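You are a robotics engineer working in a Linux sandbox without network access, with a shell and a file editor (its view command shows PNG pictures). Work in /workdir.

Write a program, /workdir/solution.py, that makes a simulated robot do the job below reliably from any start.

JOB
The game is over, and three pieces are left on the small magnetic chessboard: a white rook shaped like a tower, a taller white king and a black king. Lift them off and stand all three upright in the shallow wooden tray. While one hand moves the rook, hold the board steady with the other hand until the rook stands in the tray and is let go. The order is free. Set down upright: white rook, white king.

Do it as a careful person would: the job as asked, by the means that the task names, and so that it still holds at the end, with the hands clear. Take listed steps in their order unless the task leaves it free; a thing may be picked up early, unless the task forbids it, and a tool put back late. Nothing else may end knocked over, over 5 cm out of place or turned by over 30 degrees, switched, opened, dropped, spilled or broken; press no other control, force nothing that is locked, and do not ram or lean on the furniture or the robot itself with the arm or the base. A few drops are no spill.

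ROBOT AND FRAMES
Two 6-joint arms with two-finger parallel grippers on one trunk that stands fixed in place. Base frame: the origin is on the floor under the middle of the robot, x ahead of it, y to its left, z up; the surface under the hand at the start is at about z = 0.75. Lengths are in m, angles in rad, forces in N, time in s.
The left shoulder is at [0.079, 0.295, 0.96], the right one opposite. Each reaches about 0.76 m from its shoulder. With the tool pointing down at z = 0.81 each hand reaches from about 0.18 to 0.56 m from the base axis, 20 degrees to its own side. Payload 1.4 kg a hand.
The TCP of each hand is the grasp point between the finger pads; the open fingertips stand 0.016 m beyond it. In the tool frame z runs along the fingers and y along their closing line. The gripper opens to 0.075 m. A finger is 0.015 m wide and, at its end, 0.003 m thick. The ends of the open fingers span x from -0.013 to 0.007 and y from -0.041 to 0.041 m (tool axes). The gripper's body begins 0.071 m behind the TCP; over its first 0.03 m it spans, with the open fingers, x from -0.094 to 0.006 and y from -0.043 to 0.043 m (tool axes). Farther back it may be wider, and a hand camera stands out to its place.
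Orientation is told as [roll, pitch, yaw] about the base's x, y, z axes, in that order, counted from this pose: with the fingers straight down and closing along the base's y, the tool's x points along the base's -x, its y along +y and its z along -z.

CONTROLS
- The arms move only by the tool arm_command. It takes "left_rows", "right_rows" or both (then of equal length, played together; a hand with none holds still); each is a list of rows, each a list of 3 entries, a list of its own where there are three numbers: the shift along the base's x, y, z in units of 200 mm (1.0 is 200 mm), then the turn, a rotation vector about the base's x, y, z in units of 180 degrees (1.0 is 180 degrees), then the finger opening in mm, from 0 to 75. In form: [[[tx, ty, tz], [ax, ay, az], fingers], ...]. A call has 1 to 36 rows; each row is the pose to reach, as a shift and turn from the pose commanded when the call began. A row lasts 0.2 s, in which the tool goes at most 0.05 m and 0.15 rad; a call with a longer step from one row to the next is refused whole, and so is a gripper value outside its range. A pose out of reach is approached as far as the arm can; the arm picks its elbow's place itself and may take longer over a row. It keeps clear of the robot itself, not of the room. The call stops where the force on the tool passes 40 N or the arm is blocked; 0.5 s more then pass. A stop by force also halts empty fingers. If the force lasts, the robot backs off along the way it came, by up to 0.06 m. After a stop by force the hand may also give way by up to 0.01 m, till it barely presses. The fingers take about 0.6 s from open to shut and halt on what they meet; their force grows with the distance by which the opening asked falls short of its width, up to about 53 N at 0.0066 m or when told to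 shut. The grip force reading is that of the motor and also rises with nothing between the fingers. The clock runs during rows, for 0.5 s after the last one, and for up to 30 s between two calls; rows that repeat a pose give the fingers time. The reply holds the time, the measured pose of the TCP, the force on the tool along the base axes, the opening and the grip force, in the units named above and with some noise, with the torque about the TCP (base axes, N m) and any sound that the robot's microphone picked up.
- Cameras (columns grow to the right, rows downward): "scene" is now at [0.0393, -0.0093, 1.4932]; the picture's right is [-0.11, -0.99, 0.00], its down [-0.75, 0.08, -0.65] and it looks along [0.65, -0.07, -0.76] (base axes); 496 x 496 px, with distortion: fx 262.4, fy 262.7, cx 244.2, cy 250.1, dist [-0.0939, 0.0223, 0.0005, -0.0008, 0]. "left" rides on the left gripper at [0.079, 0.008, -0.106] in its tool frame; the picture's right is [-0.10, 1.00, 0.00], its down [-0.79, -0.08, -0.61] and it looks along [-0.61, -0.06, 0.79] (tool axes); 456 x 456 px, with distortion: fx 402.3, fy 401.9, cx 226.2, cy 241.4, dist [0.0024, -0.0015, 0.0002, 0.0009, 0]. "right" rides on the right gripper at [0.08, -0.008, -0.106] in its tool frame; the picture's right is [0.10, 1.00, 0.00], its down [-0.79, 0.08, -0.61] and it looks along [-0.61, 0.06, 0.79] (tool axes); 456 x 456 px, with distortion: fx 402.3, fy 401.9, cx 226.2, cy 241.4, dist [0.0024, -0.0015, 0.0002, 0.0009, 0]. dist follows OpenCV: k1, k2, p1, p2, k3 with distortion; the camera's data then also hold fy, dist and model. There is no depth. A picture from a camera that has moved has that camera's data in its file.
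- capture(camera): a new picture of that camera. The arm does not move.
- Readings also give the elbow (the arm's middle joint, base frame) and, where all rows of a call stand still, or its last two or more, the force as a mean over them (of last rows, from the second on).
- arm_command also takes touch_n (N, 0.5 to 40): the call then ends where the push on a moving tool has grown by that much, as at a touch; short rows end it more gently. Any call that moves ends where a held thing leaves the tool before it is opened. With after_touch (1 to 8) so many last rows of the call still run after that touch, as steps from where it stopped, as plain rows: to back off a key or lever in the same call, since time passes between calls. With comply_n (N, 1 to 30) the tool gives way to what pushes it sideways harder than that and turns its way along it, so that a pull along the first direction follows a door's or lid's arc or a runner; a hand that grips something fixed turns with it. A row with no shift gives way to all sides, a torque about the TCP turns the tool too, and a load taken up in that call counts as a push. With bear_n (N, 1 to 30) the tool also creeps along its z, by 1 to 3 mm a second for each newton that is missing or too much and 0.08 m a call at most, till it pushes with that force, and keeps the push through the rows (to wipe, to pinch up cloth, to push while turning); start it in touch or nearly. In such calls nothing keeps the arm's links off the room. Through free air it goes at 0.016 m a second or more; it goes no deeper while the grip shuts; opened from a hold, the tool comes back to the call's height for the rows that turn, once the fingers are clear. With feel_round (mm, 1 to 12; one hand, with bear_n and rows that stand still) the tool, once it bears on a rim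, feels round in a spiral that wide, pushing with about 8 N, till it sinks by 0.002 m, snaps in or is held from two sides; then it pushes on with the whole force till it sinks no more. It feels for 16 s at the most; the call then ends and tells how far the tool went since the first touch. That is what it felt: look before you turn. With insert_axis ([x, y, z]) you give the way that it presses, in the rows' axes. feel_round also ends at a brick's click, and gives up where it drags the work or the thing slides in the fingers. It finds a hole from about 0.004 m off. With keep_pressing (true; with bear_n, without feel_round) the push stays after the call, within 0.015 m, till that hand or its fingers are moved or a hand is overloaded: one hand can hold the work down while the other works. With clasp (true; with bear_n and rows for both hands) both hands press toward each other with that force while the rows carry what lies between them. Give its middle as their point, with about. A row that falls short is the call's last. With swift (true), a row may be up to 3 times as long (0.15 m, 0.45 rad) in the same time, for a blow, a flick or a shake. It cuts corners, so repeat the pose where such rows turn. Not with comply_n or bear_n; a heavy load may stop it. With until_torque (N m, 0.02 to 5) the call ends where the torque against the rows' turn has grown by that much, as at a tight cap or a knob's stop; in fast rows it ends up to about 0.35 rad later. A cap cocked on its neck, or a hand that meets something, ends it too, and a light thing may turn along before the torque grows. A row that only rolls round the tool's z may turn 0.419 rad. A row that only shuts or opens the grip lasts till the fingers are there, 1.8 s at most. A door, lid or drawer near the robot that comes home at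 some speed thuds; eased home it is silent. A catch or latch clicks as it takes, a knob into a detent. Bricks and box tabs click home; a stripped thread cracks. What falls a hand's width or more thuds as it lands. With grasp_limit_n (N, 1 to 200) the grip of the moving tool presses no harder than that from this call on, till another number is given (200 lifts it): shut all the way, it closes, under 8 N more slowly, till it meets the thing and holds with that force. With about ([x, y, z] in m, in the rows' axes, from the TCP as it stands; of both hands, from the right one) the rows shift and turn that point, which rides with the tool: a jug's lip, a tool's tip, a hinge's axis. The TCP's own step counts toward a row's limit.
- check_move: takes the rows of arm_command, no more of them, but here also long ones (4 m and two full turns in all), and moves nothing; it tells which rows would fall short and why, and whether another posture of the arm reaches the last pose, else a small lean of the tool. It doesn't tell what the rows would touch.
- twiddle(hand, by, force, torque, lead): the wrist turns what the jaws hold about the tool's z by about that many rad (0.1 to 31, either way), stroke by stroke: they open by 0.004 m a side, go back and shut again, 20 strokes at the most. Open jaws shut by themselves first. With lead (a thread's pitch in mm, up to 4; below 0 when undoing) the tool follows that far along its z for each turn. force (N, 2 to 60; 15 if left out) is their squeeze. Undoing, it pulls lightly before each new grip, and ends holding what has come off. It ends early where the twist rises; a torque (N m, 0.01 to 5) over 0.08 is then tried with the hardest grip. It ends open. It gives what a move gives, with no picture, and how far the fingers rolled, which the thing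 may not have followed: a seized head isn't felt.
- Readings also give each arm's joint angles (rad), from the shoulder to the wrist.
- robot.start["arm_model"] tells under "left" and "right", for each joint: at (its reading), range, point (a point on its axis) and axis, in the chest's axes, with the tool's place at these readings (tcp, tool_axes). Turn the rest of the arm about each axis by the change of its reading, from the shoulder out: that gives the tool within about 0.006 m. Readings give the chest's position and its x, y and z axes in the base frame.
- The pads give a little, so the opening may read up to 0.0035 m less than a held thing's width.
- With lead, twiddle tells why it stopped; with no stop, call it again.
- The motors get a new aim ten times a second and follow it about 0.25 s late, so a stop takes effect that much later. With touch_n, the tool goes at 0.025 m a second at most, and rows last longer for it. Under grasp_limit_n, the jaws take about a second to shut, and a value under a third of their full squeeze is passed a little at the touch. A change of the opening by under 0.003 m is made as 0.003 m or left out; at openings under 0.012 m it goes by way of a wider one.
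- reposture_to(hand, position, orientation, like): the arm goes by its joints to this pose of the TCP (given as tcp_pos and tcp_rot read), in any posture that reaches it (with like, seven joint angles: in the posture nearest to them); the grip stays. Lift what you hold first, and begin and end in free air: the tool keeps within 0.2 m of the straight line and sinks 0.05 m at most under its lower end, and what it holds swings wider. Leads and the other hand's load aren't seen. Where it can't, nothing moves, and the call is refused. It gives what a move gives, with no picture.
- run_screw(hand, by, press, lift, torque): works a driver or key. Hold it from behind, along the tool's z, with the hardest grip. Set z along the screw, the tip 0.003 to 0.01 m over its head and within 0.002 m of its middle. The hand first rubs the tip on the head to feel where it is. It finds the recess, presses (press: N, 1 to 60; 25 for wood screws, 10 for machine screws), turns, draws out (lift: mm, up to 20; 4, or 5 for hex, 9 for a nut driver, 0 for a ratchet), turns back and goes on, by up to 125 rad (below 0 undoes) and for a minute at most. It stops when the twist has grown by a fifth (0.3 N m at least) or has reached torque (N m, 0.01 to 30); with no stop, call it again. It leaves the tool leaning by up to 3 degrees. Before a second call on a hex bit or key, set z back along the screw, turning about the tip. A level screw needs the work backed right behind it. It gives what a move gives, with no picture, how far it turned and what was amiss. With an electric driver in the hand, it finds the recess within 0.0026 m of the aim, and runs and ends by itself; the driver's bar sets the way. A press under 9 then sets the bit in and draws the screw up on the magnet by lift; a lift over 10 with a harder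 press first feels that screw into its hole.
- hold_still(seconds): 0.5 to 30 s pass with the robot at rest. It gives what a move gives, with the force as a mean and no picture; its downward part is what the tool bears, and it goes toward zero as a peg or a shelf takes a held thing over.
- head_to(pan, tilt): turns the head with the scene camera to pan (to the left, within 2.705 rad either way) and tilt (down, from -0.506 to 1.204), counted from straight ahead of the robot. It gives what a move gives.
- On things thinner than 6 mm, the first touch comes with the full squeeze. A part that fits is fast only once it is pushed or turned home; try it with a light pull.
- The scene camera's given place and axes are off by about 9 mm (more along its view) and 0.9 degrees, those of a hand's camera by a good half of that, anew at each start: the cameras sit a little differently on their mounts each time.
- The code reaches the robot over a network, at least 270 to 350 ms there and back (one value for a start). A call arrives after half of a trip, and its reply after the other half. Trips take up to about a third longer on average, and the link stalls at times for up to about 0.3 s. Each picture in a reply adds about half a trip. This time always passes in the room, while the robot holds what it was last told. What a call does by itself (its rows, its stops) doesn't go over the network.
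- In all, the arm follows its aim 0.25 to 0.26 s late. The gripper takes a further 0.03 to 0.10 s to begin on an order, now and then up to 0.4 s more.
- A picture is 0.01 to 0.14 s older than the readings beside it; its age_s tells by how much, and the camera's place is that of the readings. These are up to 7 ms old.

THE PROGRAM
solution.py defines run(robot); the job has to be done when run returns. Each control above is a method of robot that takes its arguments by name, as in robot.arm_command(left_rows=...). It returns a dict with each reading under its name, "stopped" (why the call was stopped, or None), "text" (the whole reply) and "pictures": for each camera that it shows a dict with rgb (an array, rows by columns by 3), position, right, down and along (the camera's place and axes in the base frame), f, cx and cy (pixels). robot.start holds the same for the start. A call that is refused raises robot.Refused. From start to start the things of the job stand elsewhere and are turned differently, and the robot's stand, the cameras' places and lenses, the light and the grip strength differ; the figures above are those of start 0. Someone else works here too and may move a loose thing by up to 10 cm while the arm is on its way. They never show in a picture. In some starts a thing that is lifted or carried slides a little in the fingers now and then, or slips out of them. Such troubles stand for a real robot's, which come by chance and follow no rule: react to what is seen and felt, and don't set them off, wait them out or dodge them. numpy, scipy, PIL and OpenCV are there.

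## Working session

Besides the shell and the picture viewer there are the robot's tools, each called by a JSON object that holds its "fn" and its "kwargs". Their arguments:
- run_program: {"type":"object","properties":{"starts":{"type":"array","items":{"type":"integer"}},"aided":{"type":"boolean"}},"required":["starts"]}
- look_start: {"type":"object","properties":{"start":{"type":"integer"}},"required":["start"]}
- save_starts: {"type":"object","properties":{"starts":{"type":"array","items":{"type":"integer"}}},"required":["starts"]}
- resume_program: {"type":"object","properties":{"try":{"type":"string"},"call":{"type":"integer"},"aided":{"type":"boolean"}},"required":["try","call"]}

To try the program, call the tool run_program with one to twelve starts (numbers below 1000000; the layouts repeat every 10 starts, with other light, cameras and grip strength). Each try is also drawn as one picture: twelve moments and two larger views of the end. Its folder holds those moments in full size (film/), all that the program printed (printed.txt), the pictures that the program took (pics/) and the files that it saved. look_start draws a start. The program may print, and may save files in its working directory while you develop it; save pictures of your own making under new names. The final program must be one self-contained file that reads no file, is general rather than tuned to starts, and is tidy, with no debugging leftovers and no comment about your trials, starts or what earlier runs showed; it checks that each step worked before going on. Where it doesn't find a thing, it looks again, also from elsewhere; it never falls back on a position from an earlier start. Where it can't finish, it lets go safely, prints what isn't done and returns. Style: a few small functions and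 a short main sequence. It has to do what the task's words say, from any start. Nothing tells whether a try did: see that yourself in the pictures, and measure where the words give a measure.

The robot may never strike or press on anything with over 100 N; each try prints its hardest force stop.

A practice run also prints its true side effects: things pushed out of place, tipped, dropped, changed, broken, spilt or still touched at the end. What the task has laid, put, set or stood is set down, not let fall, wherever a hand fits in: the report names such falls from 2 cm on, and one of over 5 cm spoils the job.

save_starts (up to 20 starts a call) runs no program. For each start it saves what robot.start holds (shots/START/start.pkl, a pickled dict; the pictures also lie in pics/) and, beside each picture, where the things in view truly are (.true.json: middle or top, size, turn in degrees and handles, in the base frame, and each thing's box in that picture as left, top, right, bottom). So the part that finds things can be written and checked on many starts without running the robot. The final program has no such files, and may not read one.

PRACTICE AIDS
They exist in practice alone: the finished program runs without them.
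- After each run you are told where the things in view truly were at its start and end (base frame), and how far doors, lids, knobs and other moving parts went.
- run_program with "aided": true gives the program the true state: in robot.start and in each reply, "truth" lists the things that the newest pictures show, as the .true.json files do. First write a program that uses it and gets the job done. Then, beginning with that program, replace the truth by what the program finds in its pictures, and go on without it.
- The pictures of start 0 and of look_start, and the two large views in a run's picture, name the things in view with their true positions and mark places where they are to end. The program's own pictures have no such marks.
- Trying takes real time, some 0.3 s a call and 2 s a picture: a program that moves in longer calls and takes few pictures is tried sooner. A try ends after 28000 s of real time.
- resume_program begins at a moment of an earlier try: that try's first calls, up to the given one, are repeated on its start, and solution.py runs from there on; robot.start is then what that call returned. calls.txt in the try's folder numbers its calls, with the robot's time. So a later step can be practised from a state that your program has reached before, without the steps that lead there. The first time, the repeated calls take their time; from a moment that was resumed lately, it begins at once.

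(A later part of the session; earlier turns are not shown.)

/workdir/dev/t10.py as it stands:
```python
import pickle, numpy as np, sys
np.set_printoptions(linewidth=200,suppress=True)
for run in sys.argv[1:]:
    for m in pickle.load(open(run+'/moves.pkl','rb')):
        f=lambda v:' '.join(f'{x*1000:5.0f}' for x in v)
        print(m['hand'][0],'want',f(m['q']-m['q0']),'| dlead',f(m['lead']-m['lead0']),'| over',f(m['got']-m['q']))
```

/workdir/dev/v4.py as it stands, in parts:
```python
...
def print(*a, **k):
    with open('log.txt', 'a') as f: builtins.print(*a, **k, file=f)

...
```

{"fn": "run_program", "kwargs": {"starts": [1,2,5,6,7,8,9,10,11,13], "aided": true}}

```text
start 1: the program ran to its end; ended at 210 s after 96 calls; force stops 0; side effects: none; picture: runs/012_start1/film.png
truly, at the start (base frame, m): white rook middle [0.646, 0.096, 0.77], turned -98.0 degrees; folding chessboard middle [0.666, 0.15, 0.755], turned -90.0 degrees; piece tray top [0.478, -0.063, 0.754], turned -158.0 degrees; black king middle [0.692, 0.096, 0.773], turned -90.0 degrees; white king middle [0.692, 0.127, 0.773], turned -90.0 degrees; wooden piece tray middle [0.478, -0.063, 0.757], turned -158.0 degrees; clock lever middle [0.608, -0.27, 0.8], turned to 3.5 degrees (shut -4.0, open 4.0); chess clock middle [0.595, -0.27, 0.773], turned -90.0 degrees; white jack plug middle [0.665, -0.214, 0.754], turned 9.0 degrees; white serial lead middle [0.687, -0.128, 0.755]
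truly, at the end (base frame, m): white rook middle [0.507, -0.05, 0.763], turned -103.0 degrees; folding chessboard middle [0.668, 0.156, 0.755], turned -92.0 degrees; piece tray top [0.478, -0.063, 0.754], turned -158.0 degrees; black king middle [0.479, -0.057, 0.766], turned -94.0 degrees; white king middle [0.457, -0.072, 0.766], turned -117.0 degrees; clock reset key middle [0.565, -0.3, 0.767], slid to -0.0 (shut 0.0, open 0.002); clock plus one minute key middle [0.565, -0.276, 0.767], slid to -0.0 (shut 0.0, open 0.002); clock start and pause key middle [0.565, -0.252, 0.767], slid to -0.0 (shut 0.0, open 0.002); clock lever middle [0.608, -0.27, 0.8], turned to 3.5 degrees (shut -4.0, open 4.0); chess clock middle [0.595, -0.27, 0.773], turned -90.0 degrees; wooden piece tray middle [0.478, -0.063, 0.757], turned -158.0 degrees; kitchen scale tare button middle [0.569, -0.525, 0.769], slid to -0.0 (shut 0.0, open 0.002); white jack plug middle [0.665, -0.214, 0.754], turned 9.0 degrees; kitchen scale middle [0.655, -0.47, 0.759], turned -90.0 degrees
truly, parts that move: clock lever turns from -4 (shut) to 4 (open) degrees: 3.5 at the start, 3.5 to 3.5 on the way, 3.5 at the end; far chessboard half turns from 180 (shut) to 0 (open) degrees: -0 at the start, -0 to -0 on the way, -0 at the end; clock reset key slides from 0 (shut) to 2 (open) mm: -0 at the start, -0 to -0 on the way, -0 at the end; clock plus one minute key slides from 0 (shut) to 2 (open) mm: -0 at the start, -0 to -0 on the way, -0 at the end; clock start and pause key slides from 0 (shut) to 2 (open) mm: -0 at the start, -0 to -0 on the way, -0 at the end; carton lid turns from 0 (shut) to 150 (open) degrees: -0 at the start, -0 to -0 on the way, -0 at the end; tester ping key slides from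 0 (shut) to 2 (open) mm: -0 at the start, -0 to -0 on the way, -0 at the end; kitchen scale tare button slides from 0 (shut) to 2 (open) mm: -0 at the start, -0 to -0 on the way, -0 at the end

start 2: the program ran to its end; ended at 194 s after 95 calls; force stops 0; side effects: none; picture: runs/012_start2/film.png
truly, at the start (base frame, m): folding chessboard middle [0.616, 0.05, 0.755], turned -90.0 degrees; piece tray top [0.49, 0.021, 0.754], turned -36.0 degrees; wooden piece tray middle [0.49, 0.021, 0.757], turned -36.0 degrees; clock start and pause key middle [0.515, -0.352, 0.767], slid to -0.0 (shut 0.0, open 0.002); clock lever middle [0.558, -0.37, 0.8], turned to 3.5 degrees (shut -4.0, open 4.0); chess clock middle [0.545, -0.37, 0.773], turned -90.0 degrees; white serial lead middle [0.637, -0.228, 0.755]; beige serial lead middle [0.708, -0.184, 0.754]; grey serial plug middle [0.706, -0.148, 0.766], turned -47.0 degrees; carton lid middle [0.699, 0.374, 0.833], turned to -0.0 degrees (shut 0.0, open 150.0); far chessboard half middle [0.685, 0.05, 0.758], turned to -0.0 degrees (shut 180.0, open 0.0); yellow gender changer middle [0.737, -0.12, 0.766], turned -47.0 degrees; white carton middle [0.699, 0.38, 0.791], turned -90.0 degrees; serial link tester middle [0.712, -0.349, 0.763], turned -90.0 degrees; thin wire offcut middle [0.74, -0.036, 0.75]
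truly, at the end (base frame, m): white rook middle [0.513, 0.013, 0.763], turned -79.0 degrees; folding chessboard middle [0.622, 0.05, 0.755], turned -89.0 degrees; piece tray top [0.49, 0.021, 0.754], turned -36.0 degrees; black king middle [0.49, 0.03, 0.766], turned -79.0 degrees; white king middle [0.471, 0.038, 0.766], turned -100.0 degrees; clock start and pause key middle [0.515, -0.352, 0.767], slid to -0.0 (shut 0.0, open 0.002); clock plus one minute key middle [0.515, -0.376, 0.767], slid to -0.0 (shut 0.0, open 0.002); clock reset key middle [0.515, -0.4, 0.767], slid to -0.0 (shut 0.0, open 0.002); clock lever middle [0.558, -0.37, 0.8], turned to 3.5 degrees (shut -4.0, open 4.0); chess clock middle [0.545, -0.37, 0.773], turned -90.0 degrees; white jack plug middle [0.615, -0.314, 0.754], turned 9.0 degrees; wooden piece tray middle [0.49, 0.021, 0.757], turned -36.0 degrees; white serial lead middle [0.637, -0.228, 0.755]; carton lid middle [0.699, 0.374, 0.833], turned to -0.0 degrees (shut 0.0, open 150.0); mug middle [0.56, 0.61, 0.797], turned 110.0 degrees; tester ping key middle [0.697, -0.334, 0.777], slid to -0.0 (shut 0.0, open 0.002)
truly, parts that move: clock start and pause key slides from 0 (shut) to 2 (open) mm: -0 at the start, -0 to -0 on the way, -0 at the end; clock lever turns from -4 (shut) to 4 (open) degrees: 3.5 at the start, 3.5 to 3.5 on the way, 3.5 at the end; carton lid turns from 0 (shut) to 150 (open) degrees: -0 at the start, -0 to -0 on the way, -0 at the end; far chessboard half turns from 180 (shut) to 0 (open) degrees: -0 at the start, -0 to -0 on the way, -0 at the end; clock plus one minute key slides from 0 (shut) to 2 (open) mm: -0 at the start, -0 to -0 on the way, -0 at the end; clock reset key slides from 0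 (shut) to 2 (open) mm: -0 at the start, -0 to -0 on the way, -0 at the end; tester ping key slides from 0 (shut) to 2 (open) mm: -0 at the start, -0 to -0 on the way, -0 at the end; tester clear key slides from 0 (shut) to 2 (open) mm: -0 at the start, -0 to -0 on the way, -0 at the end

start 5: the program ran to its end; ended at 177 s after 86 calls; force stops 0; side effects: none; picture: runs/012_start5/film.png
truly, at the start (base frame, m): white rook middle [0.496, -0.004, 0.77], turned -98.0 degrees; folding chessboard middle [0.516, 0.05, 0.755], turned -90.0 degrees; piece tray top [0.337, -0.188, 0.754], turned -70.0 degrees; black king middle [0.542, -0.004, 0.773], turned -90.0 degrees; white king middle [0.542, 0.027, 0.773], turned -90.0 degrees; wooden piece tray middle [0.337, -0.188, 0.757], turned -70.0 degrees; far chessboard half middle [0.585, 0.05, 0.758], turned to -0.0 degrees (shut 180.0, open 0.0); clock start and pause key middle [0.415, -0.352, 0.767], slid to -0.0 (shut 0.0, open 0.002); clock lever middle [0.458, -0.37, 0.8], turned to 3.5 degrees (shut -4.0, open 4.0); white serial lead middle [0.537, -0.228, 0.755]; clock plus one minute key middle [0.415, -0.376, 0.767], slid to -0.0 (shut 0.0, open 0.002); chess clock middle [0.445, -0.37, 0.773], turned -90.0 degrees; white jack plug middle [0.515, -0.314, 0.754], turned 9.0 degrees; grey serial plug middle [0.606, -0.148, 0.766], turned -47.0 degrees; beige serial lead middle [0.608, -0.184, 0.754]; thin wire offcut middle [0.64, -0.036, 0.75]
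truly, at the end (base frame, m): white rook middle [0.33, -0.163, 0.763], turned -103.0 degrees; folding chessboard middle [0.52, 0.047, 0.755], turned -90.0 degrees; piece tray top [0.337, -0.188, 0.754], turned -70.0 degrees; black king middle [0.339, -0.19, 0.766], turned -99.0 degrees; white king middle [0.35, -0.217, 0.766], turned -107.0 degrees; clock start and pause key middle [0.415, -0.352, 0.767], slid to -0.0 (shut 0.0, open 0.002); clock lever middle [0.458, -0.37, 0.8], turned to 3.5 degrees (shut -4.0, open 4.0); clock plus one minute key middle [0.415, -0.376, 0.767], slid to -0.0 (shut 0.0, open 0.002); wooden piece tray middle [0.337, -0.188, 0.757], turned -70.0 degrees; clock reset key middle [0.415, -0.4, 0.767], slid to -0.0 (shut 0.0, open 0.002); chess clock middle [0.445, -0.37, 0.773], turned -90.0 degrees; white jack plug middle [0.515, -0.314, 0.754], turned 9.0 degrees; white serial lead middle [0.537, -0.228, 0.755]; carton lid middle [0.599, 0.374, 0.833], turned to -0.0 degrees (shut 0.0, open 150.0); tester ping key middle [0.597, -0.334, 0.777], slid to -0.0 (shut 0.0, open 0.002); tester clear key middle [0.597, -0.376, 0.777], slid to -0.0 (shut 0.0, open 0.002)
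truly, parts that move: far chessboard half turns from 180 (shut) to 0 (open) degrees: -0 at the start, -0 to -0 on the way, -0 at the end; clock start and pause key slides from 0 (shut) to 2 (open) mm: -0 at the start, -0 to -0 on the way, -0 at the end; clock lever turns from -4 (shut) to 4 (open) degrees: 3.5 at the start, 3.5 to 3.5 on the way, 3.5 at the end; clock plus one minute key slides from 0 (shut) to 2 (open) mm: -0 at the start, -0 to -0 on the way, -0 at the end; carton lid turns from 0 (shut) to 150 (open) degrees: -0 at the start, -0 to -0 on the way, -0 at the end; tester ping key slides from 0 (shut) to 2 (open) mm: -0 at the start, -0 to -0 on the way, -0 at the end; tester clear key slides from 0 (shut) to 2 (open) mm: -0 at the start, -0 to -0 on the way, -0 at the end; clock reset key slides from 0 (shut) to 2 (open) mm: -0 at the start, -0 to -0 on the way, -0 at the end

start 6: the program ran to its end; ended at 198 s after 94 calls; force stops 0; side effects: none; picture: runs/012_start6/film.png
truly, at the start (base frame, m): white rook middle [0.546, 0.046, 0.77], turned -98.0 degrees; folding chessboard middle [0.566, 0.1, 0.755], turned -90.0 degrees; piece tray top [0.349, -0.046, 0.754], turned -162.0 degrees; black king middle [0.592, 0.046, 0.773], turned -90.0 degrees; white king middle [0.592, 0.077, 0.773], turned -90.0 degrees; wooden piece tray middle [0.349, -0.046, 0.757], turned -162.0 degrees; far chessboard half middle [0.635, 0.1, 0.758], turned to -0.0 degrees (shut 180.0, open 0.0); clock start and pause key middle [0.465, -0.302, 0.767], slid to -0.0 (shut 0.0, open 0.002); clock lever middle [0.508, -0.32, 0.8], turned to 3.5 degrees (shut -4.0, open 4.0); chess clock middle [0.495, -0.32, 0.773], turned -90.0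 degrees; carton lid middle [0.649, 0.424, 0.833], turned to -0.0 degrees (shut 0.0, open 150.0); white serial lead middle [0.587, -0.178, 0.755]; thin wire offcut middle [0.69, 0.014, 0.75]; white carton middle [0.649, 0.43, 0.791], turned -90.0 degrees; round power plug middle [0.729, -0.004, 0.814], turned -90.0 degrees; grey serial plug middle [0.656, -0.098, 0.766], turned -47.0 degrees
truly, at the end (base frame, m): white rook middle [0.382, -0.04, 0.763], turned -96.0 degrees; folding chessboard middle [0.57, 0.1, 0.755], turned -90.0 degrees; piece tray top [0.349, -0.046, 0.754], turned -161.0 degrees; black king middle [0.352, -0.048, 0.766], turned -115.0 degrees; white king middle [0.323, -0.061, 0.766], turned -121.0 degrees; clock start and pause key middle [0.465, -0.302, 0.767], slid to -0.0 (shut 0.0, open 0.002); clock plus one minute key middle [0.465, -0.326, 0.767], slid to -0.0 (shut 0.0, open 0.002); clock reset key middle [0.465, -0.35, 0.767], slid to -0.0 (shut 0.0, open 0.002); clock lever middle [0.508, -0.32, 0.8], turned to 3.5 degrees (shut -4.0, open 4.0); chess clock middle [0.495, -0.32, 0.773], turned -90.0 degrees; wooden piece tray middle [0.349, -0.046, 0.757], turned -161.0 degrees; white serial lead middle [0.587, -0.178, 0.755]; carton lid middle [0.649, 0.424, 0.833], turned to -0.0 degrees (shut 0.0, open 150.0); tester ping key middle [0.647, -0.284, 0.777], slid to -0.0 (shut 0.0, open 0.002); tester clear key middle [0.647, -0.326, 0.777], slid to -0.0 (shut 0.0, open 0.002); kitchen scale middle [0.555, -0.52, 0.759], turned -90.0 degrees
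truly, parts that move: far chessboard half turns from 180 (shut) to 0 (open) degrees: -0 at the start, -0 to -0 on the way, -0 at the end; clock start and pause key slides from 0 (shut) to 2 (open) mm: -0 at the start, -0 to -0 on the way, -0 at the end; clock lever turns from -4 (shut) to 4 (open) degrees: 3.5 at the start, 3.5 to 3.5 on the way, 3.5 at the end; carton lid turns from 0 (shut) to 150 (open) degrees: -0 at the start, -0 to -0 on the way, -0 at the end; clock plus one minute key slides from 0 (shut) to 2 (open) mm: -0 at the start, -0 to -0 on the way, -0 at the end; clock reset key slides from 0 (shut) to 2 (open) mm: -0 at the start, -0 to -0 on the way, -0 at the end; tester ping key slides from 0 (shut) to 2 (open) mm: -0 at the start, -0 to -0 on the way, -0 at the end; tester clear key slides from 0 (shut) to 2 (open) mm: -0 at the start, -0 to -0 on the way, -0 at the end

start 7: the program ran to its end; ended at 188 s after 89 calls; force stops 0; side effects: none; picture: runs/012_start7/film.png
truly, at the start (base frame, m): white rook middle [0.496, 0.096, 0.77], turned -98.0 degrees; folding chessboard middle [0.516, 0.15, 0.755], turned -90.0 degrees; piece tray top [0.326, -0.02, 0.754], turned -95.0 degrees; black king middle [0.542, 0.096, 0.773], turned -90.0 degrees; white king middle [0.542, 0.127, 0.773], turned -90.0 degrees; wooden piece tray middle [0.326, -0.02, 0.757], turned -95.0 degrees; clock lever middle [0.458, -0.27, 0.8], turned to 3.5 degrees (shut -4.0, open 4.0); chess clock middle [0.445, -0.27, 0.773], turned -90.0 degrees; white serial lead middle [0.537, -0.128, 0.755]; far chessboard half middle [0.585, 0.15, 0.758], turned to -0.0 degrees (shut 180.0, open 0.0); grey serial plug middle [0.606, -0.048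, 0.766], turned -47.0 degrees; beige serial lead middle [0.608, -0.084, 0.754]; yellow gender changer middle [0.637, -0.02, 0.766], turned -47.0 degrees; carton lid middle [0.598, 0.474, 0.833], turned to -0.0 degrees (shut 0.0, open 150.0); thin wire offcut middle [0.64, 0.064, 0.75]; beige serial plug middle [0.661, 0.008, 0.761], turned -90.0 degrees
truly, at the end (base frame, m): white rook middle [0.331, 0.011, 0.763], turned -92.0 degrees; folding chessboard middle [0.518, 0.146, 0.755], turned -90.0 degrees; piece tray top [0.326, -0.02, 0.754], turned -95.0 degrees; black king middle [0.326, -0.026, 0.766], turned -118.0 degrees; white king middle [0.325, -0.055, 0.766], turned -123.0 degrees; clock lever middle [0.458, -0.27, 0.8], turned to 3.5 degrees (shut -4.0, open 4.0); clock reset key middle [0.415, -0.3, 0.767], slid to -0.0 (shut 0.0, open 0.002); clock plus one minute key middle [0.415, -0.276, 0.767], slid to -0.0 (shut 0.0, open 0.002); clock start and pause key middle [0.415, -0.252, 0.767], slid to -0.0 (shut 0.0, open 0.002); chess clock middle [0.445, -0.27, 0.773], turned -90.0 degrees; white jack plug middle [0.515, -0.214, 0.754], turned 9.0 degrees; kitchen scale middle [0.505, -0.47, 0.759], turned -90.0 degrees; wooden piece tray middle [0.326, -0.02, 0.757], turned -95.0 degrees; tester clear key middle [0.597, -0.276, 0.777], slid to -0.0 (shut 0.0, open 0.002); tester ping key middle [0.597, -0.234, 0.777], slid to -0.0 (shut 0.0, open 0.002); white serial lead middle [0.537, -0.128, 0.755]
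truly, parts that move: clock lever turns from -4 (shut) to 4 (open) degrees: 3.5 at the start, 3.5 to 3.5 on the way, 3.5 at the end; far chessboard half turns from 180 (shut) to 0 (open) degrees: -0 at the start, -0 to -0 on the way, -0 at the end; carton lid turns from 0 (shut) to 150 (open) degrees: -0 at the start, -0 to -0 on the way, -0 at the end; clock reset key slides from 0 (shut) to 2 (open) mm: -0 at the start, -0 to -0 on the way, -0 at the end; clock plus one minute key slides from 0 (shut) to 2 (open) mm: -0 at the start, -0 to -0 on the way, -0 at the end; clock start and pause key slides from 0 (shut) to 2 (open) mm: -0 at the start, -0 to -0 on the way, -0 at the end; tester clear key slides from 0 (shut) to 2 (open) mm: -0 at the start, -0 to -0 on the way, -0 at the end; tester ping key slides from 0 (shut) to 2 (open) mm: -0 at the start, -0 to -0 on the way, -0 at the end

start 8: the program ran to its end; ended at 153 s after 76 calls; force stops 0; side effects: none; picture: runs/012_start8/film.png
truly, at the start (base frame, m): white rook middle [0.496, 0.046, 0.77], turned -98.0 degrees; folding chessboard middle [0.516, 0.1, 0.755], turned -90.0 degrees; piece tray top [0.343, -0.052, 0.754], turned -71.0 degrees; black king middle [0.542, 0.046, 0.773], turned -90.0 degrees; white king middle [0.542, 0.077, 0.773], turned -90.0 degrees; wooden piece tray middle [0.343, -0.052, 0.757], turned -71.0 degrees; white serial lead middle [0.537, -0.178, 0.755]; clock lever middle [0.458, -0.32, 0.8], turned to 3.5 degrees (shut -4.0, open 4.0); chess clock middle [0.445, -0.32, 0.773], turned -90.0 degrees; grey serial plug middle [0.606, -0.098, 0.766], turned -47.0 degrees; beige serial lead middle [0.608, -0.134, 0.754]; far chessboard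 half middle [0.585, 0.1, 0.758], turned to -0.0 degrees (shut 180.0, open 0.0); yellow gender changer middle [0.637, -0.07, 0.766], turned -47.0 degrees; thin wire offcut middle [0.64, 0.014, 0.75]; round power plug middle [0.679, -0.004, 0.814], turned -90.0 degrees; beige serial plug middle [0.661, -0.042, 0.761], turned -90.0 degrees
truly, at the end (base frame, m): folding chessboard middle [0.518, 0.098, 0.755], turned -90.0 degrees; piece tray top [0.343, -0.052, 0.754], turned -71.0 degrees; white king middle [0.544, 0.075, 0.773], turned -90.0 degrees; far chessboard half middle [0.586, 0.098, 0.758], turned to 0.0 degrees (shut 180.0, open 0.0); thin wire offcut middle [0.64, 0.014, 0.75]; round power plug middle [0.679, -0.004, 0.814], turned -90.0 degrees; beige serial plug middle [0.661, -0.042, 0.761], turned -90.0 degrees; yellow gender changer middle [0.637, -0.07, 0.766], turned -47.0 degrees; 9 volt lead middle [0.714, 0.037, 0.764]; grey serial plug middle [0.606, -0.098, 0.766], turned -47.0 degrees; green wire middle [0.704, -0.068, 0.807]; controller board stack middle [0.736, -0.023, 0.787], turned -90.0 degrees; beige serial lead middle [0.608, -0.134, 0.754]; relay board middle [0.673, -0.108, 0.758], turned -110.0 degrees; red wire middle [0.752, -0.057, 0.828]; grey usb plug middle [0.738, -0.081, 0.755], turned 93.0 degrees
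truly, parts that move: clock lever turns from -4 (shut) to 4 (open) degrees: 3.5 at the start, 3.5 to 3.5 on the way, 3.5 at the end; far chessboard half turns from 180 (shut) to 0 (open) degrees: -0 at the start, -0 to -0 on the way, 0 at the end; carton lid turns from 0 (shut) to 150 (open) degrees: -0 at the start, -0 to -0 on the way, -0 at the end; clock start and pause key slides from 0 (shut) to 2 (open) mm: -0 at the start, -0 to -0 on the way, -0 at the end; clock plus one minute key slides from 0 (shut) to 2 (open) mm: -0 at the start, -0 to -0 on the way, -0 at the end; clock reset key slides from 0 (shut) to 2 (open) mm: -0 at the start, -0 to -0 on the way, -0 at the end; tester ping key slides from 0 (shut) to 2 (open) mm: -0 at the start, -0 to -0 on the way, -0 at the end; tester clear key slides from 0 (shut) to 2 (open) mm: -0 at the start, -0 to -0 on the way, -0 at the end
TROUBLE empty

start 9: the program ran to its end; ended at 184 s after 84 calls; force stops 0; side effects: none; picture: runs/012_start9/film.png
truly, at the start (base frame, m): white rook middle [0.596, -0.004, 0.77], turned -98.0 degrees; folding chessboard middle [0.616, 0.05, 0.755], turned -90.0 degrees; piece tray top [0.442, -0.038, 0.754], turned 128.0 degrees; black king middle [0.642, -0.004, 0.773], turned -90.0 degrees; white king middle [0.642, 0.027, 0.773], turned -90.0 degrees; wooden piece tray middle [0.442, -0.038, 0.757], turned 128.0 degrees; clock lever middle [0.558, -0.37, 0.8], turned to 3.5 degrees (shut -4.0, open 4.0); chess clock middle [0.545, -0.37, 0.773], turned -90.0 degrees; white serial lead middle [0.637, -0.228, 0.755]
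truly, at the end (base frame, m): white rook middle [0.46, -0.058, 0.763], turned -96.0 degrees; folding chessboard middle [0.62, 0.049, 0.755], turned -91.0 degrees; piece tray top [0.442, -0.038, 0.754], turned 128.0 degrees; black king middle [0.442, -0.034, 0.766], turned -82.0 degrees; white king middle [0.426, -0.009, 0.766], turned -78.0 degrees; clock start and pause key middle [0.515, -0.352, 0.767], slid to -0.0 (shut 0.0, open 0.002); clock plus one minute key middle [0.515, -0.376, 0.767], slid to -0.0 (shut 0.0, open 0.002); clock lever middle [0.558, -0.37, 0.8], turned to 3.5 degrees (shut -4.0, open 4.0); chess clock middle [0.545, -0.37, 0.773], turned -90.0 degrees; wooden piece tray middle [0.442, -0.038, 0.757], turned 128.0 degrees; white serial lead middle [0.637, -0.228, 0.755]; carton lid middle [0.699, 0.374, 0.833], turned to -0.0 degrees (shut 0.0, open 150.0); mug middle [0.56, 0.61, 0.797], turned 110.0 degrees; tester ping key middle [0.697, -0.334, 0.777], slid to -0.0 (shut 0.0, open 0.002)
truly, parts that move: clock lever turns from -4 (shut) to 4 (open) degrees: 3.5 at the start, 3.5 to 3.5 on the way, 3.5 at the end; carton lid turns from 0 (shut) to 150 (open) degrees: -0 at the start, -0 to -0 on the way, -0 at the end; far chessboard half turns from 180 (shut) to 0 (open) degrees: -0 at the start, -0 to -0 on the way, -0 at the end; clock start and pause key slides from 0 (shut) to 2 (open) mm: -0 at the start, -0 to -0 on the way, -0 at the end; clock plus one minute key slides from 0 (shut) to 2 (open) mm: -0 at the start, -0 to -0 on the way, -0 at the end; tester ping key slides from 0 (shut) to 2 (open) mm: -0 at the start, -0 to -0 on the way, -0 at the end; tester clear key slides from 0 (shut) to 2 (open) mm: -0 at the start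, -0 to -0 on the way, -0 at the end

start 10: the program ran to its end; ended at 186 s after 94 calls; force stops 0; side effects: none; picture: runs/012_start10/film.png
truly, at the start (base frame, m): white rook middle [0.546, 0.046, 0.77], turned -98.0 degrees; folding chessboard middle [0.566, 0.1, 0.755], turned -90.0 degrees; piece tray top [0.436, -0.004, 0.754], turned 105.0 degrees; black king middle [0.592, 0.046, 0.773], turned -90.0 degrees; white king middle [0.592, 0.077, 0.773], turned -90.0 degrees; wooden piece tray middle [0.436, -0.004, 0.757], turned 105.0 degrees; clock lever middle [0.508, -0.32, 0.8], turned to 3.5 degrees (shut -4.0, open 4.0); far chessboard half middle [0.635, 0.1, 0.758], turned to -0.0 degrees (shut 180.0, open 0.0); white serial lead middle [0.587, -0.178, 0.755]; chess clock middle [0.495, -0.32, 0.773], turned -90.0 degrees; grey serial plug middle [0.656, -0.098, 0.766], turned -47.0 degrees; beige serial lead middle [0.658, -0.134, 0.754]; yellow gender changer middle [0.687, -0.07, 0.766], turned -47.0 degrees; thin wire offcut middle [0.69, 0.014, 0.75]; carton lid middle [0.648, 0.424, 0.833], turned to -0.0 degrees (shut 0.0, open 150.0); round power plug middle [0.729, -0.004, 0.814], turned -90.0 degrees
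truly, at the end (base frame, m): white rook middle [0.434, 0.013, 0.763], turned -94.0 degrees; folding chessboard middle [0.568, 0.098, 0.755], turned -90.0 degrees; piece tray top [0.436, -0.004, 0.754], turned 105.0 degrees; black king middle [0.439, -0.01, 0.766], turned -104.0 degrees; white king middle [0.447, -0.04, 0.766], turned -109.0 degrees; clock start and pause key middle [0.465, -0.302, 0.767], slid to -0.0 (shut 0.0, open 0.002); clock plus one minute key middle [0.465, -0.326, 0.767], slid to -0.0 (shut 0.0, open 0.002); clock reset key middle [0.465, -0.35, 0.767], slid to -0.0 (shut 0.0, open 0.002); clock lever middle [0.508, -0.32, 0.8], turned to 3.5 degrees (shut -4.0, open 4.0); chess clock middle [0.495, -0.32, 0.773], turned -90.0 degrees; white serial lead middle [0.587, -0.178, 0.755]; wooden piece tray middle [0.436, -0.004, 0.757], turned 105.0 degrees; carton lid middle [0.648, 0.424, 0.833], turned to -0.0 degrees (shut 0.0, open 150.0); tester ping key middle [0.647, -0.284, 0.777], slid to -0.0 (shut 0.0, open 0.002); tester clear key middle [0.647, -0.326, 0.777], slid to -0.0 (shut 0.0, open 0.002); kitchen scale middle [0.555, -0.52, 0.759], turned -90.0 degrees
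truly, parts that move: clock lever turns from -4 (shut) to 4 (open) degrees: 3.5 at the start, 3.5 to 3.5 on the way, 3.5 at the end; far chessboard half turns from 180 (shut) to 0 (open) degrees: -0 at the start, -0 to -0 on the way, -0 at the end; carton lid turns from 0 (shut) to 150 (open) degrees: -0 at the start, -0 to -0 on the way, -0 at the end; clock start and pause key slides from 0 (shut) to 2 (open) mm: -0 at the start, -0 to -0 on the way, -0 at the end; clock plus one minute key slides from 0 (shut) to 2 (open) mm: -0 at the start, -0 to -0 on the way, -0 at the end; clock reset key slides from 0 (shut) to 2 (open) mm: -0 at the start, -0 to -0 on the way, -0 at the end; tester ping key slides from 0 (shut) to 2 (open) mm: -0 at the start, -0 to -0 on the way, -0 at the end; tester clear key slides from 0 (shut) to 2 (open) mm: -0 at the start, -0 to -0 on the way, -0 at the end

start 11: the program ran to its end; ended at 205 s after 94 calls; force stops 0; side effects: none; picture: runs/012_start11/film.png
truly, at the start (base frame, m): white rook middle [0.646, 0.096, 0.77], turned -98.0 degrees; folding chessboard middle [0.666, 0.15, 0.755], turned -90.0 degrees; piece tray top [0.478, -0.063, 0.754], turned -158.0 degrees; black king middle [0.692, 0.096, 0.773], turned -90.0 degrees; white king middle [0.692, 0.127, 0.773], turned -90.0 degrees; wooden piece tray middle [0.478, -0.063, 0.757], turned -158.0 degrees; clock reset key middle [0.565, -0.3, 0.767], slid to -0.0 (shut 0.0, open 0.002); chess clock middle [0.595, -0.27, 0.773], turned -90.0 degrees; white jack plug middle [0.665, -0.214, 0.754], turned 9.0 degrees; white serial lead middle [0.687, -0.128, 0.755]; far chessboard half middle [0.735, 0.15, 0.758], turned to -0.0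 degrees (shut 180.0, open 0.0)
truly, at the end (base frame, m): white rook middle [0.502, -0.051, 0.763], turned -104.0 degrees; folding chessboard middle [0.675, 0.151, 0.755], turned -89.0 degrees; piece tray top [0.478, -0.063, 0.754], turned -158.0 degrees; black king middle [0.487, -0.061, 0.766], turned -112.0 degrees; white king middle [0.46, -0.072, 0.766], turned -117.0 degrees; clock reset key middle [0.565, -0.3, 0.767], slid to -0.0 (shut 0.0, open 0.002); clock plus one minute key middle [0.565, -0.276, 0.767], slid to -0.0 (shut 0.0, open 0.002); clock start and pause key middle [0.565, -0.252, 0.767], slid to -0.0 (shut 0.0, open 0.002); clock lever middle [0.608, -0.27, 0.8], turned to 3.5 degrees (shut -4.0, open 4.0); chess clock middle [0.595, -0.27, 0.773], turned -90.0 degrees; wooden piece tray middle [0.478, -0.063, 0.757], turned -158.0 degrees; kitchen scale tare button middle [0.569, -0.525, 0.769], slid to -0.0 (shut 0.0, open 0.002); white jack plug middle [0.665, -0.214, 0.754], turned 9.0 degrees; kitchen scale middle [0.655, -0.47, 0.759], turned -90.0 degrees
truly, parts that move: clock reset key slides from 0 (shut) to 2 (open) mm: -0 at the start, -0 to -0 on the way, -0 at the end; far chessboard half turns from 180 (shut) to 0 (open) degrees: -0 at the start, -0 to -0 on the way, -0 at the end; clock lever turns from -4 (shut) to 4 (open) degrees: 3.5 at the start, 3.5 to 3.5 on the way, 3.5 at the end; clock plus one minute key slides from 0 (shut) to 2 (open) mm: -0 at the start, -0 to -0 on the way, -0 at the end; clock start and pause key slides from 0 (shut) to 2 (open) mm: -0 at the start, -0 to -0 on the way, -0 at the end; carton lid turns from 0 (shut) to 150 (open) degrees: -0 at the start, -0 to -0 on the way, -0 at the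 end; tester ping key slides from 0 (shut) to 2 (open) mm: -0 at the start, -0 to -0 on the way, -0 at the end; kitchen scale tare button slides from 0 (shut) to 2 (open) mm: -0 at the start, -0 to -0 on the way, -0 at the end

start 13: the program ran to its end; ended at 204 s after 95 calls; force stops 0; side effects: none; picture: runs/012_start13/film.png
truly, at the start (base frame, m): white rook middle [0.646, -0.004, 0.77], turned -98.0 degrees; folding chessboard middle [0.666, 0.05, 0.755], turned -90.0 degrees; piece tray top [0.513, 0.01, 0.754], turned -131.0 degrees; black king middle [0.692, -0.004, 0.773], turned -90.0 degrees; white king middle [0.692, 0.027, 0.773], turned -90.0 degrees; wooden piece tray middle [0.513, 0.01, 0.757], turned -131.0 degrees; clock lever middle [0.608, -0.37, 0.8], turned to 3.5 degrees (shut -4.0, open 4.0); chess clock middle [0.595, -0.37, 0.773], turned -90.0 degrees; white serial lead middle [0.687, -0.228, 0.755]
truly, at the end (base frame, m): white rook middle [0.531, 0.032, 0.763], turned -89.0 degrees; folding chessboard middle [0.675, 0.054, 0.755], turned -89.0 degrees; piece tray top [0.513, 0.01, 0.754], turned -131.0 degrees; black king middle [0.518, 0.014, 0.766], turned -73.0 degrees; white king middle [0.499, -0.005, 0.766], turned -103.0 degrees; clock start and pause key middle [0.565, -0.352, 0.767], slid to -0.0 (shut 0.0, open 0.002); clock plus one minute key middle [0.565, -0.376, 0.767], slid to -0.0 (shut 0.0, open 0.002); clock reset key middle [0.565, -0.4, 0.767], slid to -0.0 (shut 0.0, open 0.002); clock lever middle [0.608, -0.37, 0.8], turned to 3.5 degrees (shut -4.0, open 4.0); chess clock middle [0.595, -0.37, 0.773], turned -90.0 degrees; wooden piece tray middle [0.513, 0.01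, 0.757], turned -131.0 degrees; white jack plug middle [0.665, -0.314, 0.754], turned 9.0 degrees
truly, parts that move: clock lever turns from -4 (shut) to 4 (open) degrees: 3.5 at the start, 3.5 to 3.5 on the way, 3.5 at the end; far chessboard half turns from 180 (shut) to 0 (open) degrees: -0 at the start, -0 to -0 on the way, 0 at the end; carton lid turns from 0 (shut) to 150 (open) degrees: -0 at the start, -0 to -0 on the way, -0 at the end; clock start and pause key slides from 0 (shut) to 2 (open) mm: -0 at the start, -0 to -0 on the way, -0 at the end; clock plus one minute key slides from 0 (shut) to 2 (open) mm: -0 at the start, -0 to -0 on the way, -0 at the end; clock reset key slides from 0 (shut) to 2 (open) mm: -0 at the start, -0 to -0 on the way, -0 at the end
```

```bash
cd /workdir; tail -14 runs/012_start8/log.txt | cut -c1-170; for r in runs/012_start*; do echo "== $r $(grep PICK $r/log.txt | sed 's/PICK//;s/white//g' | tr '\n' ' ')"; grep -h "grip 0" $r/log.txt | cut -c1-80 | awk '{printf "%s %s %s %s %s| ", $5,$6,$8,$9,$10 $11}'; echo; grep -h "TRUTH folding" $r/log.txt | sed 's/.*\[//;s/\]//' | tr '\n' '|'; echo; grep -h "WRONG\|no sight" $r/log.txt; done
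```

```text
  t=125.4 right move [  2.6   2.  -17.6] miss [-3.  -2.6 -3.7] [-0.5  0.8 -0.1] F [-1.6, -2.2, -0.6] op 0.0039 
   TRUTH black king [351. -63. 766. -85.   1.]
  t=127.6 right grip 18 0.0177 0.1 None [-0.1  0.4  0. ]
  t=131.6 right move [ 0.  0. 40.] miss [0.1 0.6 0.7] [ 0.1 -0.1 -0. ] F [1.3, -0.2, 0.6] op 0.0177 
  t=137.2 right move [ -37.2 -246.2  152.8] miss [ 0.9 -1.   2.2] [-0.3 -0.7 -0.2] F [3.0, 0.9, 0.6] op 0.0177 
PICK white king left [-29.  30.]
  t=142.3 left move [ 233.6 -264.1 -157.1] miss [-2.2 -0.2  1.1] [ 0.  -0.  -0.3] F [3.3, -1.6, -0.2] op 0.0211 
[fit 53/81]   sight left dz -4.3 [-0.4  0.3] board [17.9 12.1] 1.2
  t=145.0 left move [16.1 11.6  5.4] miss [ 2.2 -0.5 -0.2] [-0.3 -0.4  0.2] F [-2.4, 1.4, 0.6] op 0.0211 
[fit 53/86]   sight left dz 0.5 [-0.1 -0.1] board [0.5 2. ] 0.1
   piece -0.04 [-0.6  6.   0. ]
  t=148.5 left move [  2.7   1.5 -28.7] miss [-1.4  0.6  0.1] [0.3 0.3 0.1] F [0.0, -1.2, -0.3] op 0.0211 
  t=151.5 left grip 0 0.0 0.0 None [ 0.   0.1 -0.1]
TROUBLE empty
== runs/012_start1   rook right [34. 56.]  black king left [-18.  47.]   king left [-15.  45.] 
0.006 17.2 [0.2 0.4 0.4]| 0.0032 17.0 [ 2.4 -1.63.9]| 0.0036 16.0 [ 2.4 -1.32.9]| 
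666. 150. 755. -90.   0.|668. 149. 755. -90.   0.|667. 154. 755. -92.   0.|668. 156. 755. -92.   0.|
== runs/012_start10   rook right [37. 32.]  black king left [-25.  33.]   king left [-22.  30.] 
0.0061 17.1 [0.2 0.6 1.5]| 0.0034 18.7 [ 1.3 -1.20.8]| 0.0036 16.3 [1. 0.5 1.]| 
566. 100. 755. -90.   0.|568.  99. 755. -90.   0.|
== runs/012_start11   rook right [34. 56.]  black king left [-18.  47.]   king left [-16.  46.] 
0.0061 17.6 [-0.4 -0.9 -2.5]| 0.0037 20.6 [1.1 0.1 0.7]| 0.0037 12.7 [ 4.9 -1.77.7]| 
666. 150. 755. -90.   0.|668. 150. 755. -90.   0.|670. 148. 755. -90.   0.|676. 151. 755. -89.   0.|
== runs/012_start13   rook right [27. 47.]  black king right [25. 56.]   king left [-24.  53.] 
0.0062 17.9 [2.7 0.9 3.8]| 0.0035 16.9 [4. 1.9 9.6]| 0.0035 19.1 [ 1.5 -0.42.2]| 
666.  50. 755. -90.   0.|671.  48. 755. -91.   0.|675.  53. 755. -89.   0.|
== runs/012_start2   rook right [28. 42.]  black king right [26. 49.]   king left [-25.  45.] 
0.0063 19.0 [-0.1 -1.4 -1.8]| 0.0036 13.1 [3.5 1.4 4.]| 0.0036 19.6 [ 1.9 -1.33.| 
616.  50. 755. -90.   0.|618.  49. 755. -90.   0.|622.  49. 755. -89.   0.|
== runs/012_start5   rook right [34. 30.]  black king right [32. 30.]   king right [34. 30.] 
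0.0059 15.9 [ 0.8 -0.10.3]| 0.0037 16.4 [-0.2 0.7 0.5]| 0.0037 15.7 [1. 1. 1.5]| 
516.  50. 755. -90.   0.|518.  49. 755. -90.   0.|520.  48. 755. -90.   0.|
== runs/012_start6   rook right [36. 31.]  black king left [-26.  31.]   king left [-22.  30.] 
0.0061 16.1 [1.7 1.2 2.3]| 0.0036 18.3 [ 1.6 -0.82.8]| 0.0036 15.6 [-0. -0.2 0.2]| 
566. 100. 755. -90.   0.|568.  99. 755. -90.   0.|570. 100. 755. -90.   0.|
== runs/012_start7   rook right [42. 32.]  black king left [-23.  30.]   king left [-20.  30.] 
0.0061 18.4 [ 0.7 -0.4-0.1]| 0.0035 17.6 [ 0.4 -1.60.6]| 0.0035 22.9 [ 0. -0.50.2]| 
516. 150. 755. -90.   0.|518. 146. 755. -90.   0.|
== runs/012_start8   rook right [40. 30.]  black king right [37. 30.]   king left [-29.  30.] 
0.0062 11.5 [-0.3 -0.3 0.3]| 0.0039 10.3 [ 0.7 -0.6-0.2]| 0.0 0.0 [ 0. 0.1-0.1]| 
516. 100. 755. -90.   0.|518.  99. 755. -91.   0.|
== runs/012_start9   rook right [29. 38.]  black king right [27. 47.]   king right [29. 50.] 
0.006 21.2 [ 1.2 -1.11.4]| 0.0037 10.7 [0.3 0.1 0.8]| 0.0035 23.0 [1.2 0.6 1.8]| 
616.  50. 755. -90.   0.|618.  49. 755. -90.   0.|620.  49. 755. -91.   0.|
```

```bash
cd /workdir; cat > dev/t15.py <<'E'
import pickle, numpy as np, sys
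np.set_printoptions(linewidth=200,suppress=True)
for run in sys.argv[1:]:
    D=pickle.load(open(run+'/debug.pkl','rb'))
    for a,b in zip(D,D[1:]):
        if a.get('tag','').startswith('grasp'):
            h=a['camera']; q=lambda d:np.array(d['now'][h+'_joint angles'])[[0,1,3,4,5,6]]
            print(run[-7:],a['tag'],h[0],q(a)[2],((q(b)-q(a))*1000).round(),a['now'][h+'_contact_force'],b['now'][h+'_contact_force'])
E
python3 dev/t15.py runs/012_start{1,11,13,2,6}; grep -B4 -A5 "grip 0 0.0035 16.9" runs/012_start13/log.txt | cut -c1-150; python3 dev/t10.py runs/012_start13 | sed -n '20,27p'
```

```text
_start1 grasp white rook r 0.618 [-2. -2.  3. -5. -5.  0.] [-1.8, -0.5, -0.9] [3.2, 2.2, 0.6]
_start1 grasp black king l 0.901 [  0.   0. -11.   0.  -2.   1.] [-7.6, 2.8, 0.1] [-6.4, 1.6, 1.2]
_start1 grasp white king l 0.958 [ 0.  0. -9. -2. -4.  0.] [11.8, -3.2, -1.7] [-1.6, 0.1, -0.7]
start11 grasp white rook r 0.602 [ 0.  0.  7. -3.  3.  0.] [3.3, 1.5, 1.3] [0.7, -0.2, 0.1]
start11 grasp black king l 0.902 [ 0.  0.  0. -1. -2. -2.] [-8.7, 3.0, -0.1] [0.7, -0.7, -0.1]
start11 grasp white king l 0.918 [  0.  -7.   0. -20.   0.   2.] [7.2, -1.7, -1.2] [2.3, 0.0, -0.4]
start13 grasp white rook r 0.826 [-2. -2. -6. -7. -2.  0.] [-6.1, -3.4, 0.6] [4.1, 1.8, -0.8]
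start13 grasp black king r 0.628 [  0. -10.   2. -19.   0.   0.] [-7.2, -3.2, 0.6] [-0.7, 0.8, 0.3]
start13 grasp white king l 0.745 [ 0.  0. -5.  0. -1.  0.] [2.2, -0.8, -2.5] [2.0, -0.1, 0.3]
_start2 grasp white rook r 1.0 [-2.  0.  7. -9.  5.  0.] [2.7, 1.5, -0.1] [-1.6, -1.3, -0.3]
_start2 grasp black king r 0.792 [  0.  -1.  -3. -12.  -2.   0.] [0.0, 0.7, -0.8] [3.1, 2.4, 0.5]
_start2 grasp white king l 0.974 [ 0.  0. -9.  4.  0.  0.] [-5.0, 2.2, -0.8] [2.1, -1.3, 1.2]
_start6 grasp white rook r 0.953 [ 2.  0. -9.  0.  0.  0.] [-3.9, -3.0, 0.5] [0.6, 0.4, -0.4]
_start6 grasp black king l 0.899 [  0.   0. -11.   5.   0.   0.] [-6.8, 3.4, -0.4] [-1.3, 0.7, -0.3]
_start6 grasp white king l 0.981 [ 0. -1.  0.  0.  0.  0.] [-1.7, 1.0, 0.6] [-0.3, 0.7, -0.1]
   piece 0.29 [2. 1. 0.]
  t=106.0 right move [  0.5   0.6 -29.7] miss [-2.4 -1.2 -3.2] [-0.3  0.5  0.1] F [1.5, 1.1, -0.6] op 0.0212 
  t=108.1 right move [-2.5 -1.2 -3.2] miss [ 3.5 -1.   6.6] [ 0.3 -0.5 -0.4] F [1.1, -0.5, 0.7] op 0.0212 
  t=110.4 right move [ 3.5 -1.   6.6] miss [0.7 2.6 3.3] [ 0.1 -0.6  0.3] F [-7.2, -3.2, 0.6] op 0.0212 
  t=113.2 right grip 0 0.0035 16.9 None [4.  1.9 9.6]
   TRUTH folding chessboard [675.  53. 755. -89.   0.]
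   TRUTH black king [704.  -7. 778. -89.   1.]
   TRUTH white king [701.  31. 773. -89.   0.]
  t=117.2 right move [ 0.  0. 28.] miss [3.8 3.2 9.1] [ 0.7 -1.5  0.1] F [-11.3, -4.6, -0.5] op 0.0035 
   TRUTH black king [700.  -9. 798. -89.   1.]
r want    -8    14   -22     7    -1     3 | dlead    -4    16    -9    10     0     6 | over    -1    -5     6    -0     1     0
r want     0    61    -4   -57    -0    -0 | dlead     0    16    -9   -10     0     0 | over    -0    11   -29     8     0     0
r want    -0    -6    18    -1    -1    -1 | dlead     0   -16     9   -10     0    -6 | over     4    -1    24   -13    -0    -2
r want    -3    -1   -18     9     3     3 | dlead    -4     0    -9    10     4     6 | over    -4     4    -5    10    -2     2
r want    -0   -49   -12    62    -0    -0 | dlead     0   -16    -9    10     0     0 | over    -2     5     5    17    -1     0
r want   173  -633  1185  -510    -5    -3 | dlead     4   -16     9   -10     4     6 | over    -0     0    -2    -9    -2     1
r want     0    52    11   -52     1    -2 | dlead     0    16     9   -10     4    -6 | over     2    -5     5     7     2    -0
r want    -1    60    -5   -61    -1     0 | dlead     0    16    -9   -10    -4     0 | over    -1    -4    -7    -2    -4    -0
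```

```bash
cd /workdir; grep -n " 110.4 s\| 113.2 s" runs/012_start13/calls.txt; cat > solution.py <<'E'
import numpy as np
def run(robot):
    def show(tag,r):
        print(tag, r['time_s'], r['right_tcp_pos'], r['right_joint angles'], r['right_opening'], r['right_contact_force'])
    z=lambda op,n=3:[[[0,0,0],[0,0,0],op]]*n
    show('start',robot.start)
    show('still',robot.arm_command(right_rows=z(21,1)))
    show('still',robot.arm_command(right_rows=z(21,10)))
    show('open',robot.arm_command(right_rows=z(30)))
    show('close',robot.arm_command(right_rows=z(18)))
    show('close',robot.arm_command(right_rows=z(14),grasp_limit_n=15))
    show('close',robot.arm_command(right_rows=z(0),grasp_limit_n=15))
    show('still',robot.arm_command(right_rows=z(0,10)))
E
```

```text
51:51 110.4 s arm_command
53:53 113.2 s arm_command
```

{"fn": "resume_program", "kwargs": {"try": "012_start13", "call": 52}}

```text
start 13: the program ran to its end; ended at 125 s after 7 calls; force stops 0; side effects: black king is still touched; picture: runs/013_start13/film.png
truly, at the start (base frame, m): white rook middle [0.646, -0.004, 0.77], turned -98.0 degrees; folding chessboard middle [0.666, 0.05, 0.755], turned -90.0 degrees; piece tray top [0.513, 0.01, 0.754], turned -131.0 degrees; black king middle [0.692, -0.004, 0.773], turned -90.0 degrees; white king middle [0.692, 0.027, 0.773], turned -90.0 degrees; wooden piece tray middle [0.513, 0.01, 0.757], turned -131.0 degrees; clock lever middle [0.608, -0.37, 0.8], turned to 3.5 degrees (shut -4.0, open 4.0); chess clock middle [0.595, -0.37, 0.773], turned -90.0 degrees; white serial lead middle [0.687, -0.228, 0.755]
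truly, at the end (base frame, m): white rook middle [0.531, 0.032, 0.763], turned -89.0 degrees; folding chessboard middle [0.674, 0.042, 0.755], turned -90.0 degrees; piece tray top [0.513, 0.01, 0.754], turned -131.0 degrees; black king middle [0.701, -0.008, 0.773], turned -89.0 degrees; white king middle [0.7, 0.019, 0.773], turned -90.0 degrees; far chessboard half middle [0.742, 0.042, 0.758], turned to -0.0 degrees (shut 180.0, open 0.0); thin wire offcut middle [0.79, -0.036, 0.75]; yellow gender changer middle [0.787, -0.12, 0.766], turned -47.0 degrees; grey serial plug middle [0.756, -0.148, 0.766], turned -47.0 degrees; round power plug middle [0.829, -0.054, 0.814], turned -90.0 degrees; beige serial plug middle [0.811, -0.092, 0.761], turned -90.0 degrees; 9 volt lead middle [0.864, -0.014, 0.764]; wooden piece tray middle [0.513, 0.01, 0.757], turned -131.0 degrees; beige serial lead middle [0.758, -0.184, 0.754]; green wire middle [0.854, -0.118, 0.807]; relay board middle [0.823, -0.158, 0.758], turned -110.0 degrees
truly, parts that move: clock lever turns from -4 (shut) to 4 (open) degrees: 3.5 at the start, 3.5 to 3.5 on the way, 3.5 at the end; far chessboard half turns from 180 (shut) to 0 (open) degrees: -0 at the start, -0 to -0 on the way, -0 at the end; carton lid turns from 0 (shut) to 150 (open) degrees: -0 at the start, -0 to -0 on the way, -0 at the end
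start 110.8 [0.6945, -0.0137, 0.7763] [0.426, 1.398, 0.0, 0.627, 0.169, 1.581, 0.002] 0.0212 [-0.6, -0.1, 0.0]
still 112.0 [0.6945, -0.0137, 0.7764] [0.426, 1.398, 0.0, 0.627, 0.169, 1.581, 0.002] 0.0212 [-1.3, -0.8, -0.1]
still 114.9 [0.6946, -0.0137, 0.7766] [0.426, 1.398, 0.0, 0.627, 0.169, 1.581, 0.002] 0.0212 [-1.0, -0.5, -0.6]
open 116.5 [0.6946, -0.0136, 0.7767] [0.426, 1.396, 0.0, 0.627, 0.169, 1.581, 0.002] 0.0301 [-0.4, -0.1, -1.1]
close 118.4 [0.6948, -0.0136, 0.7768] [0.426, 1.396, 0.0, 0.628, 0.168, 1.581, 0.002] 0.0182 [1.1, 0.3, -0.9]
close 120.0 [0.6948, -0.0135, 0.7769] [0.426, 1.396, 0.0, 0.628, 0.168, 1.581, 0.002] 0.0152 [0.8, 0.3, -1.4]
close 121.9 [0.6971, -0.0118, 0.7807] [0.428, 1.396, 0.0, 0.623, 0.159, 1.581, 0.002] 0.0039 [1.3, 1.3, -1.1]
still 124.7 [0.6971, -0.0118, 0.7807] [0.428, 1.396, 0.0, 0.623, 0.159, 1.581, 0.002] 0.0039 [0.3, 1.0, -0.8]
```

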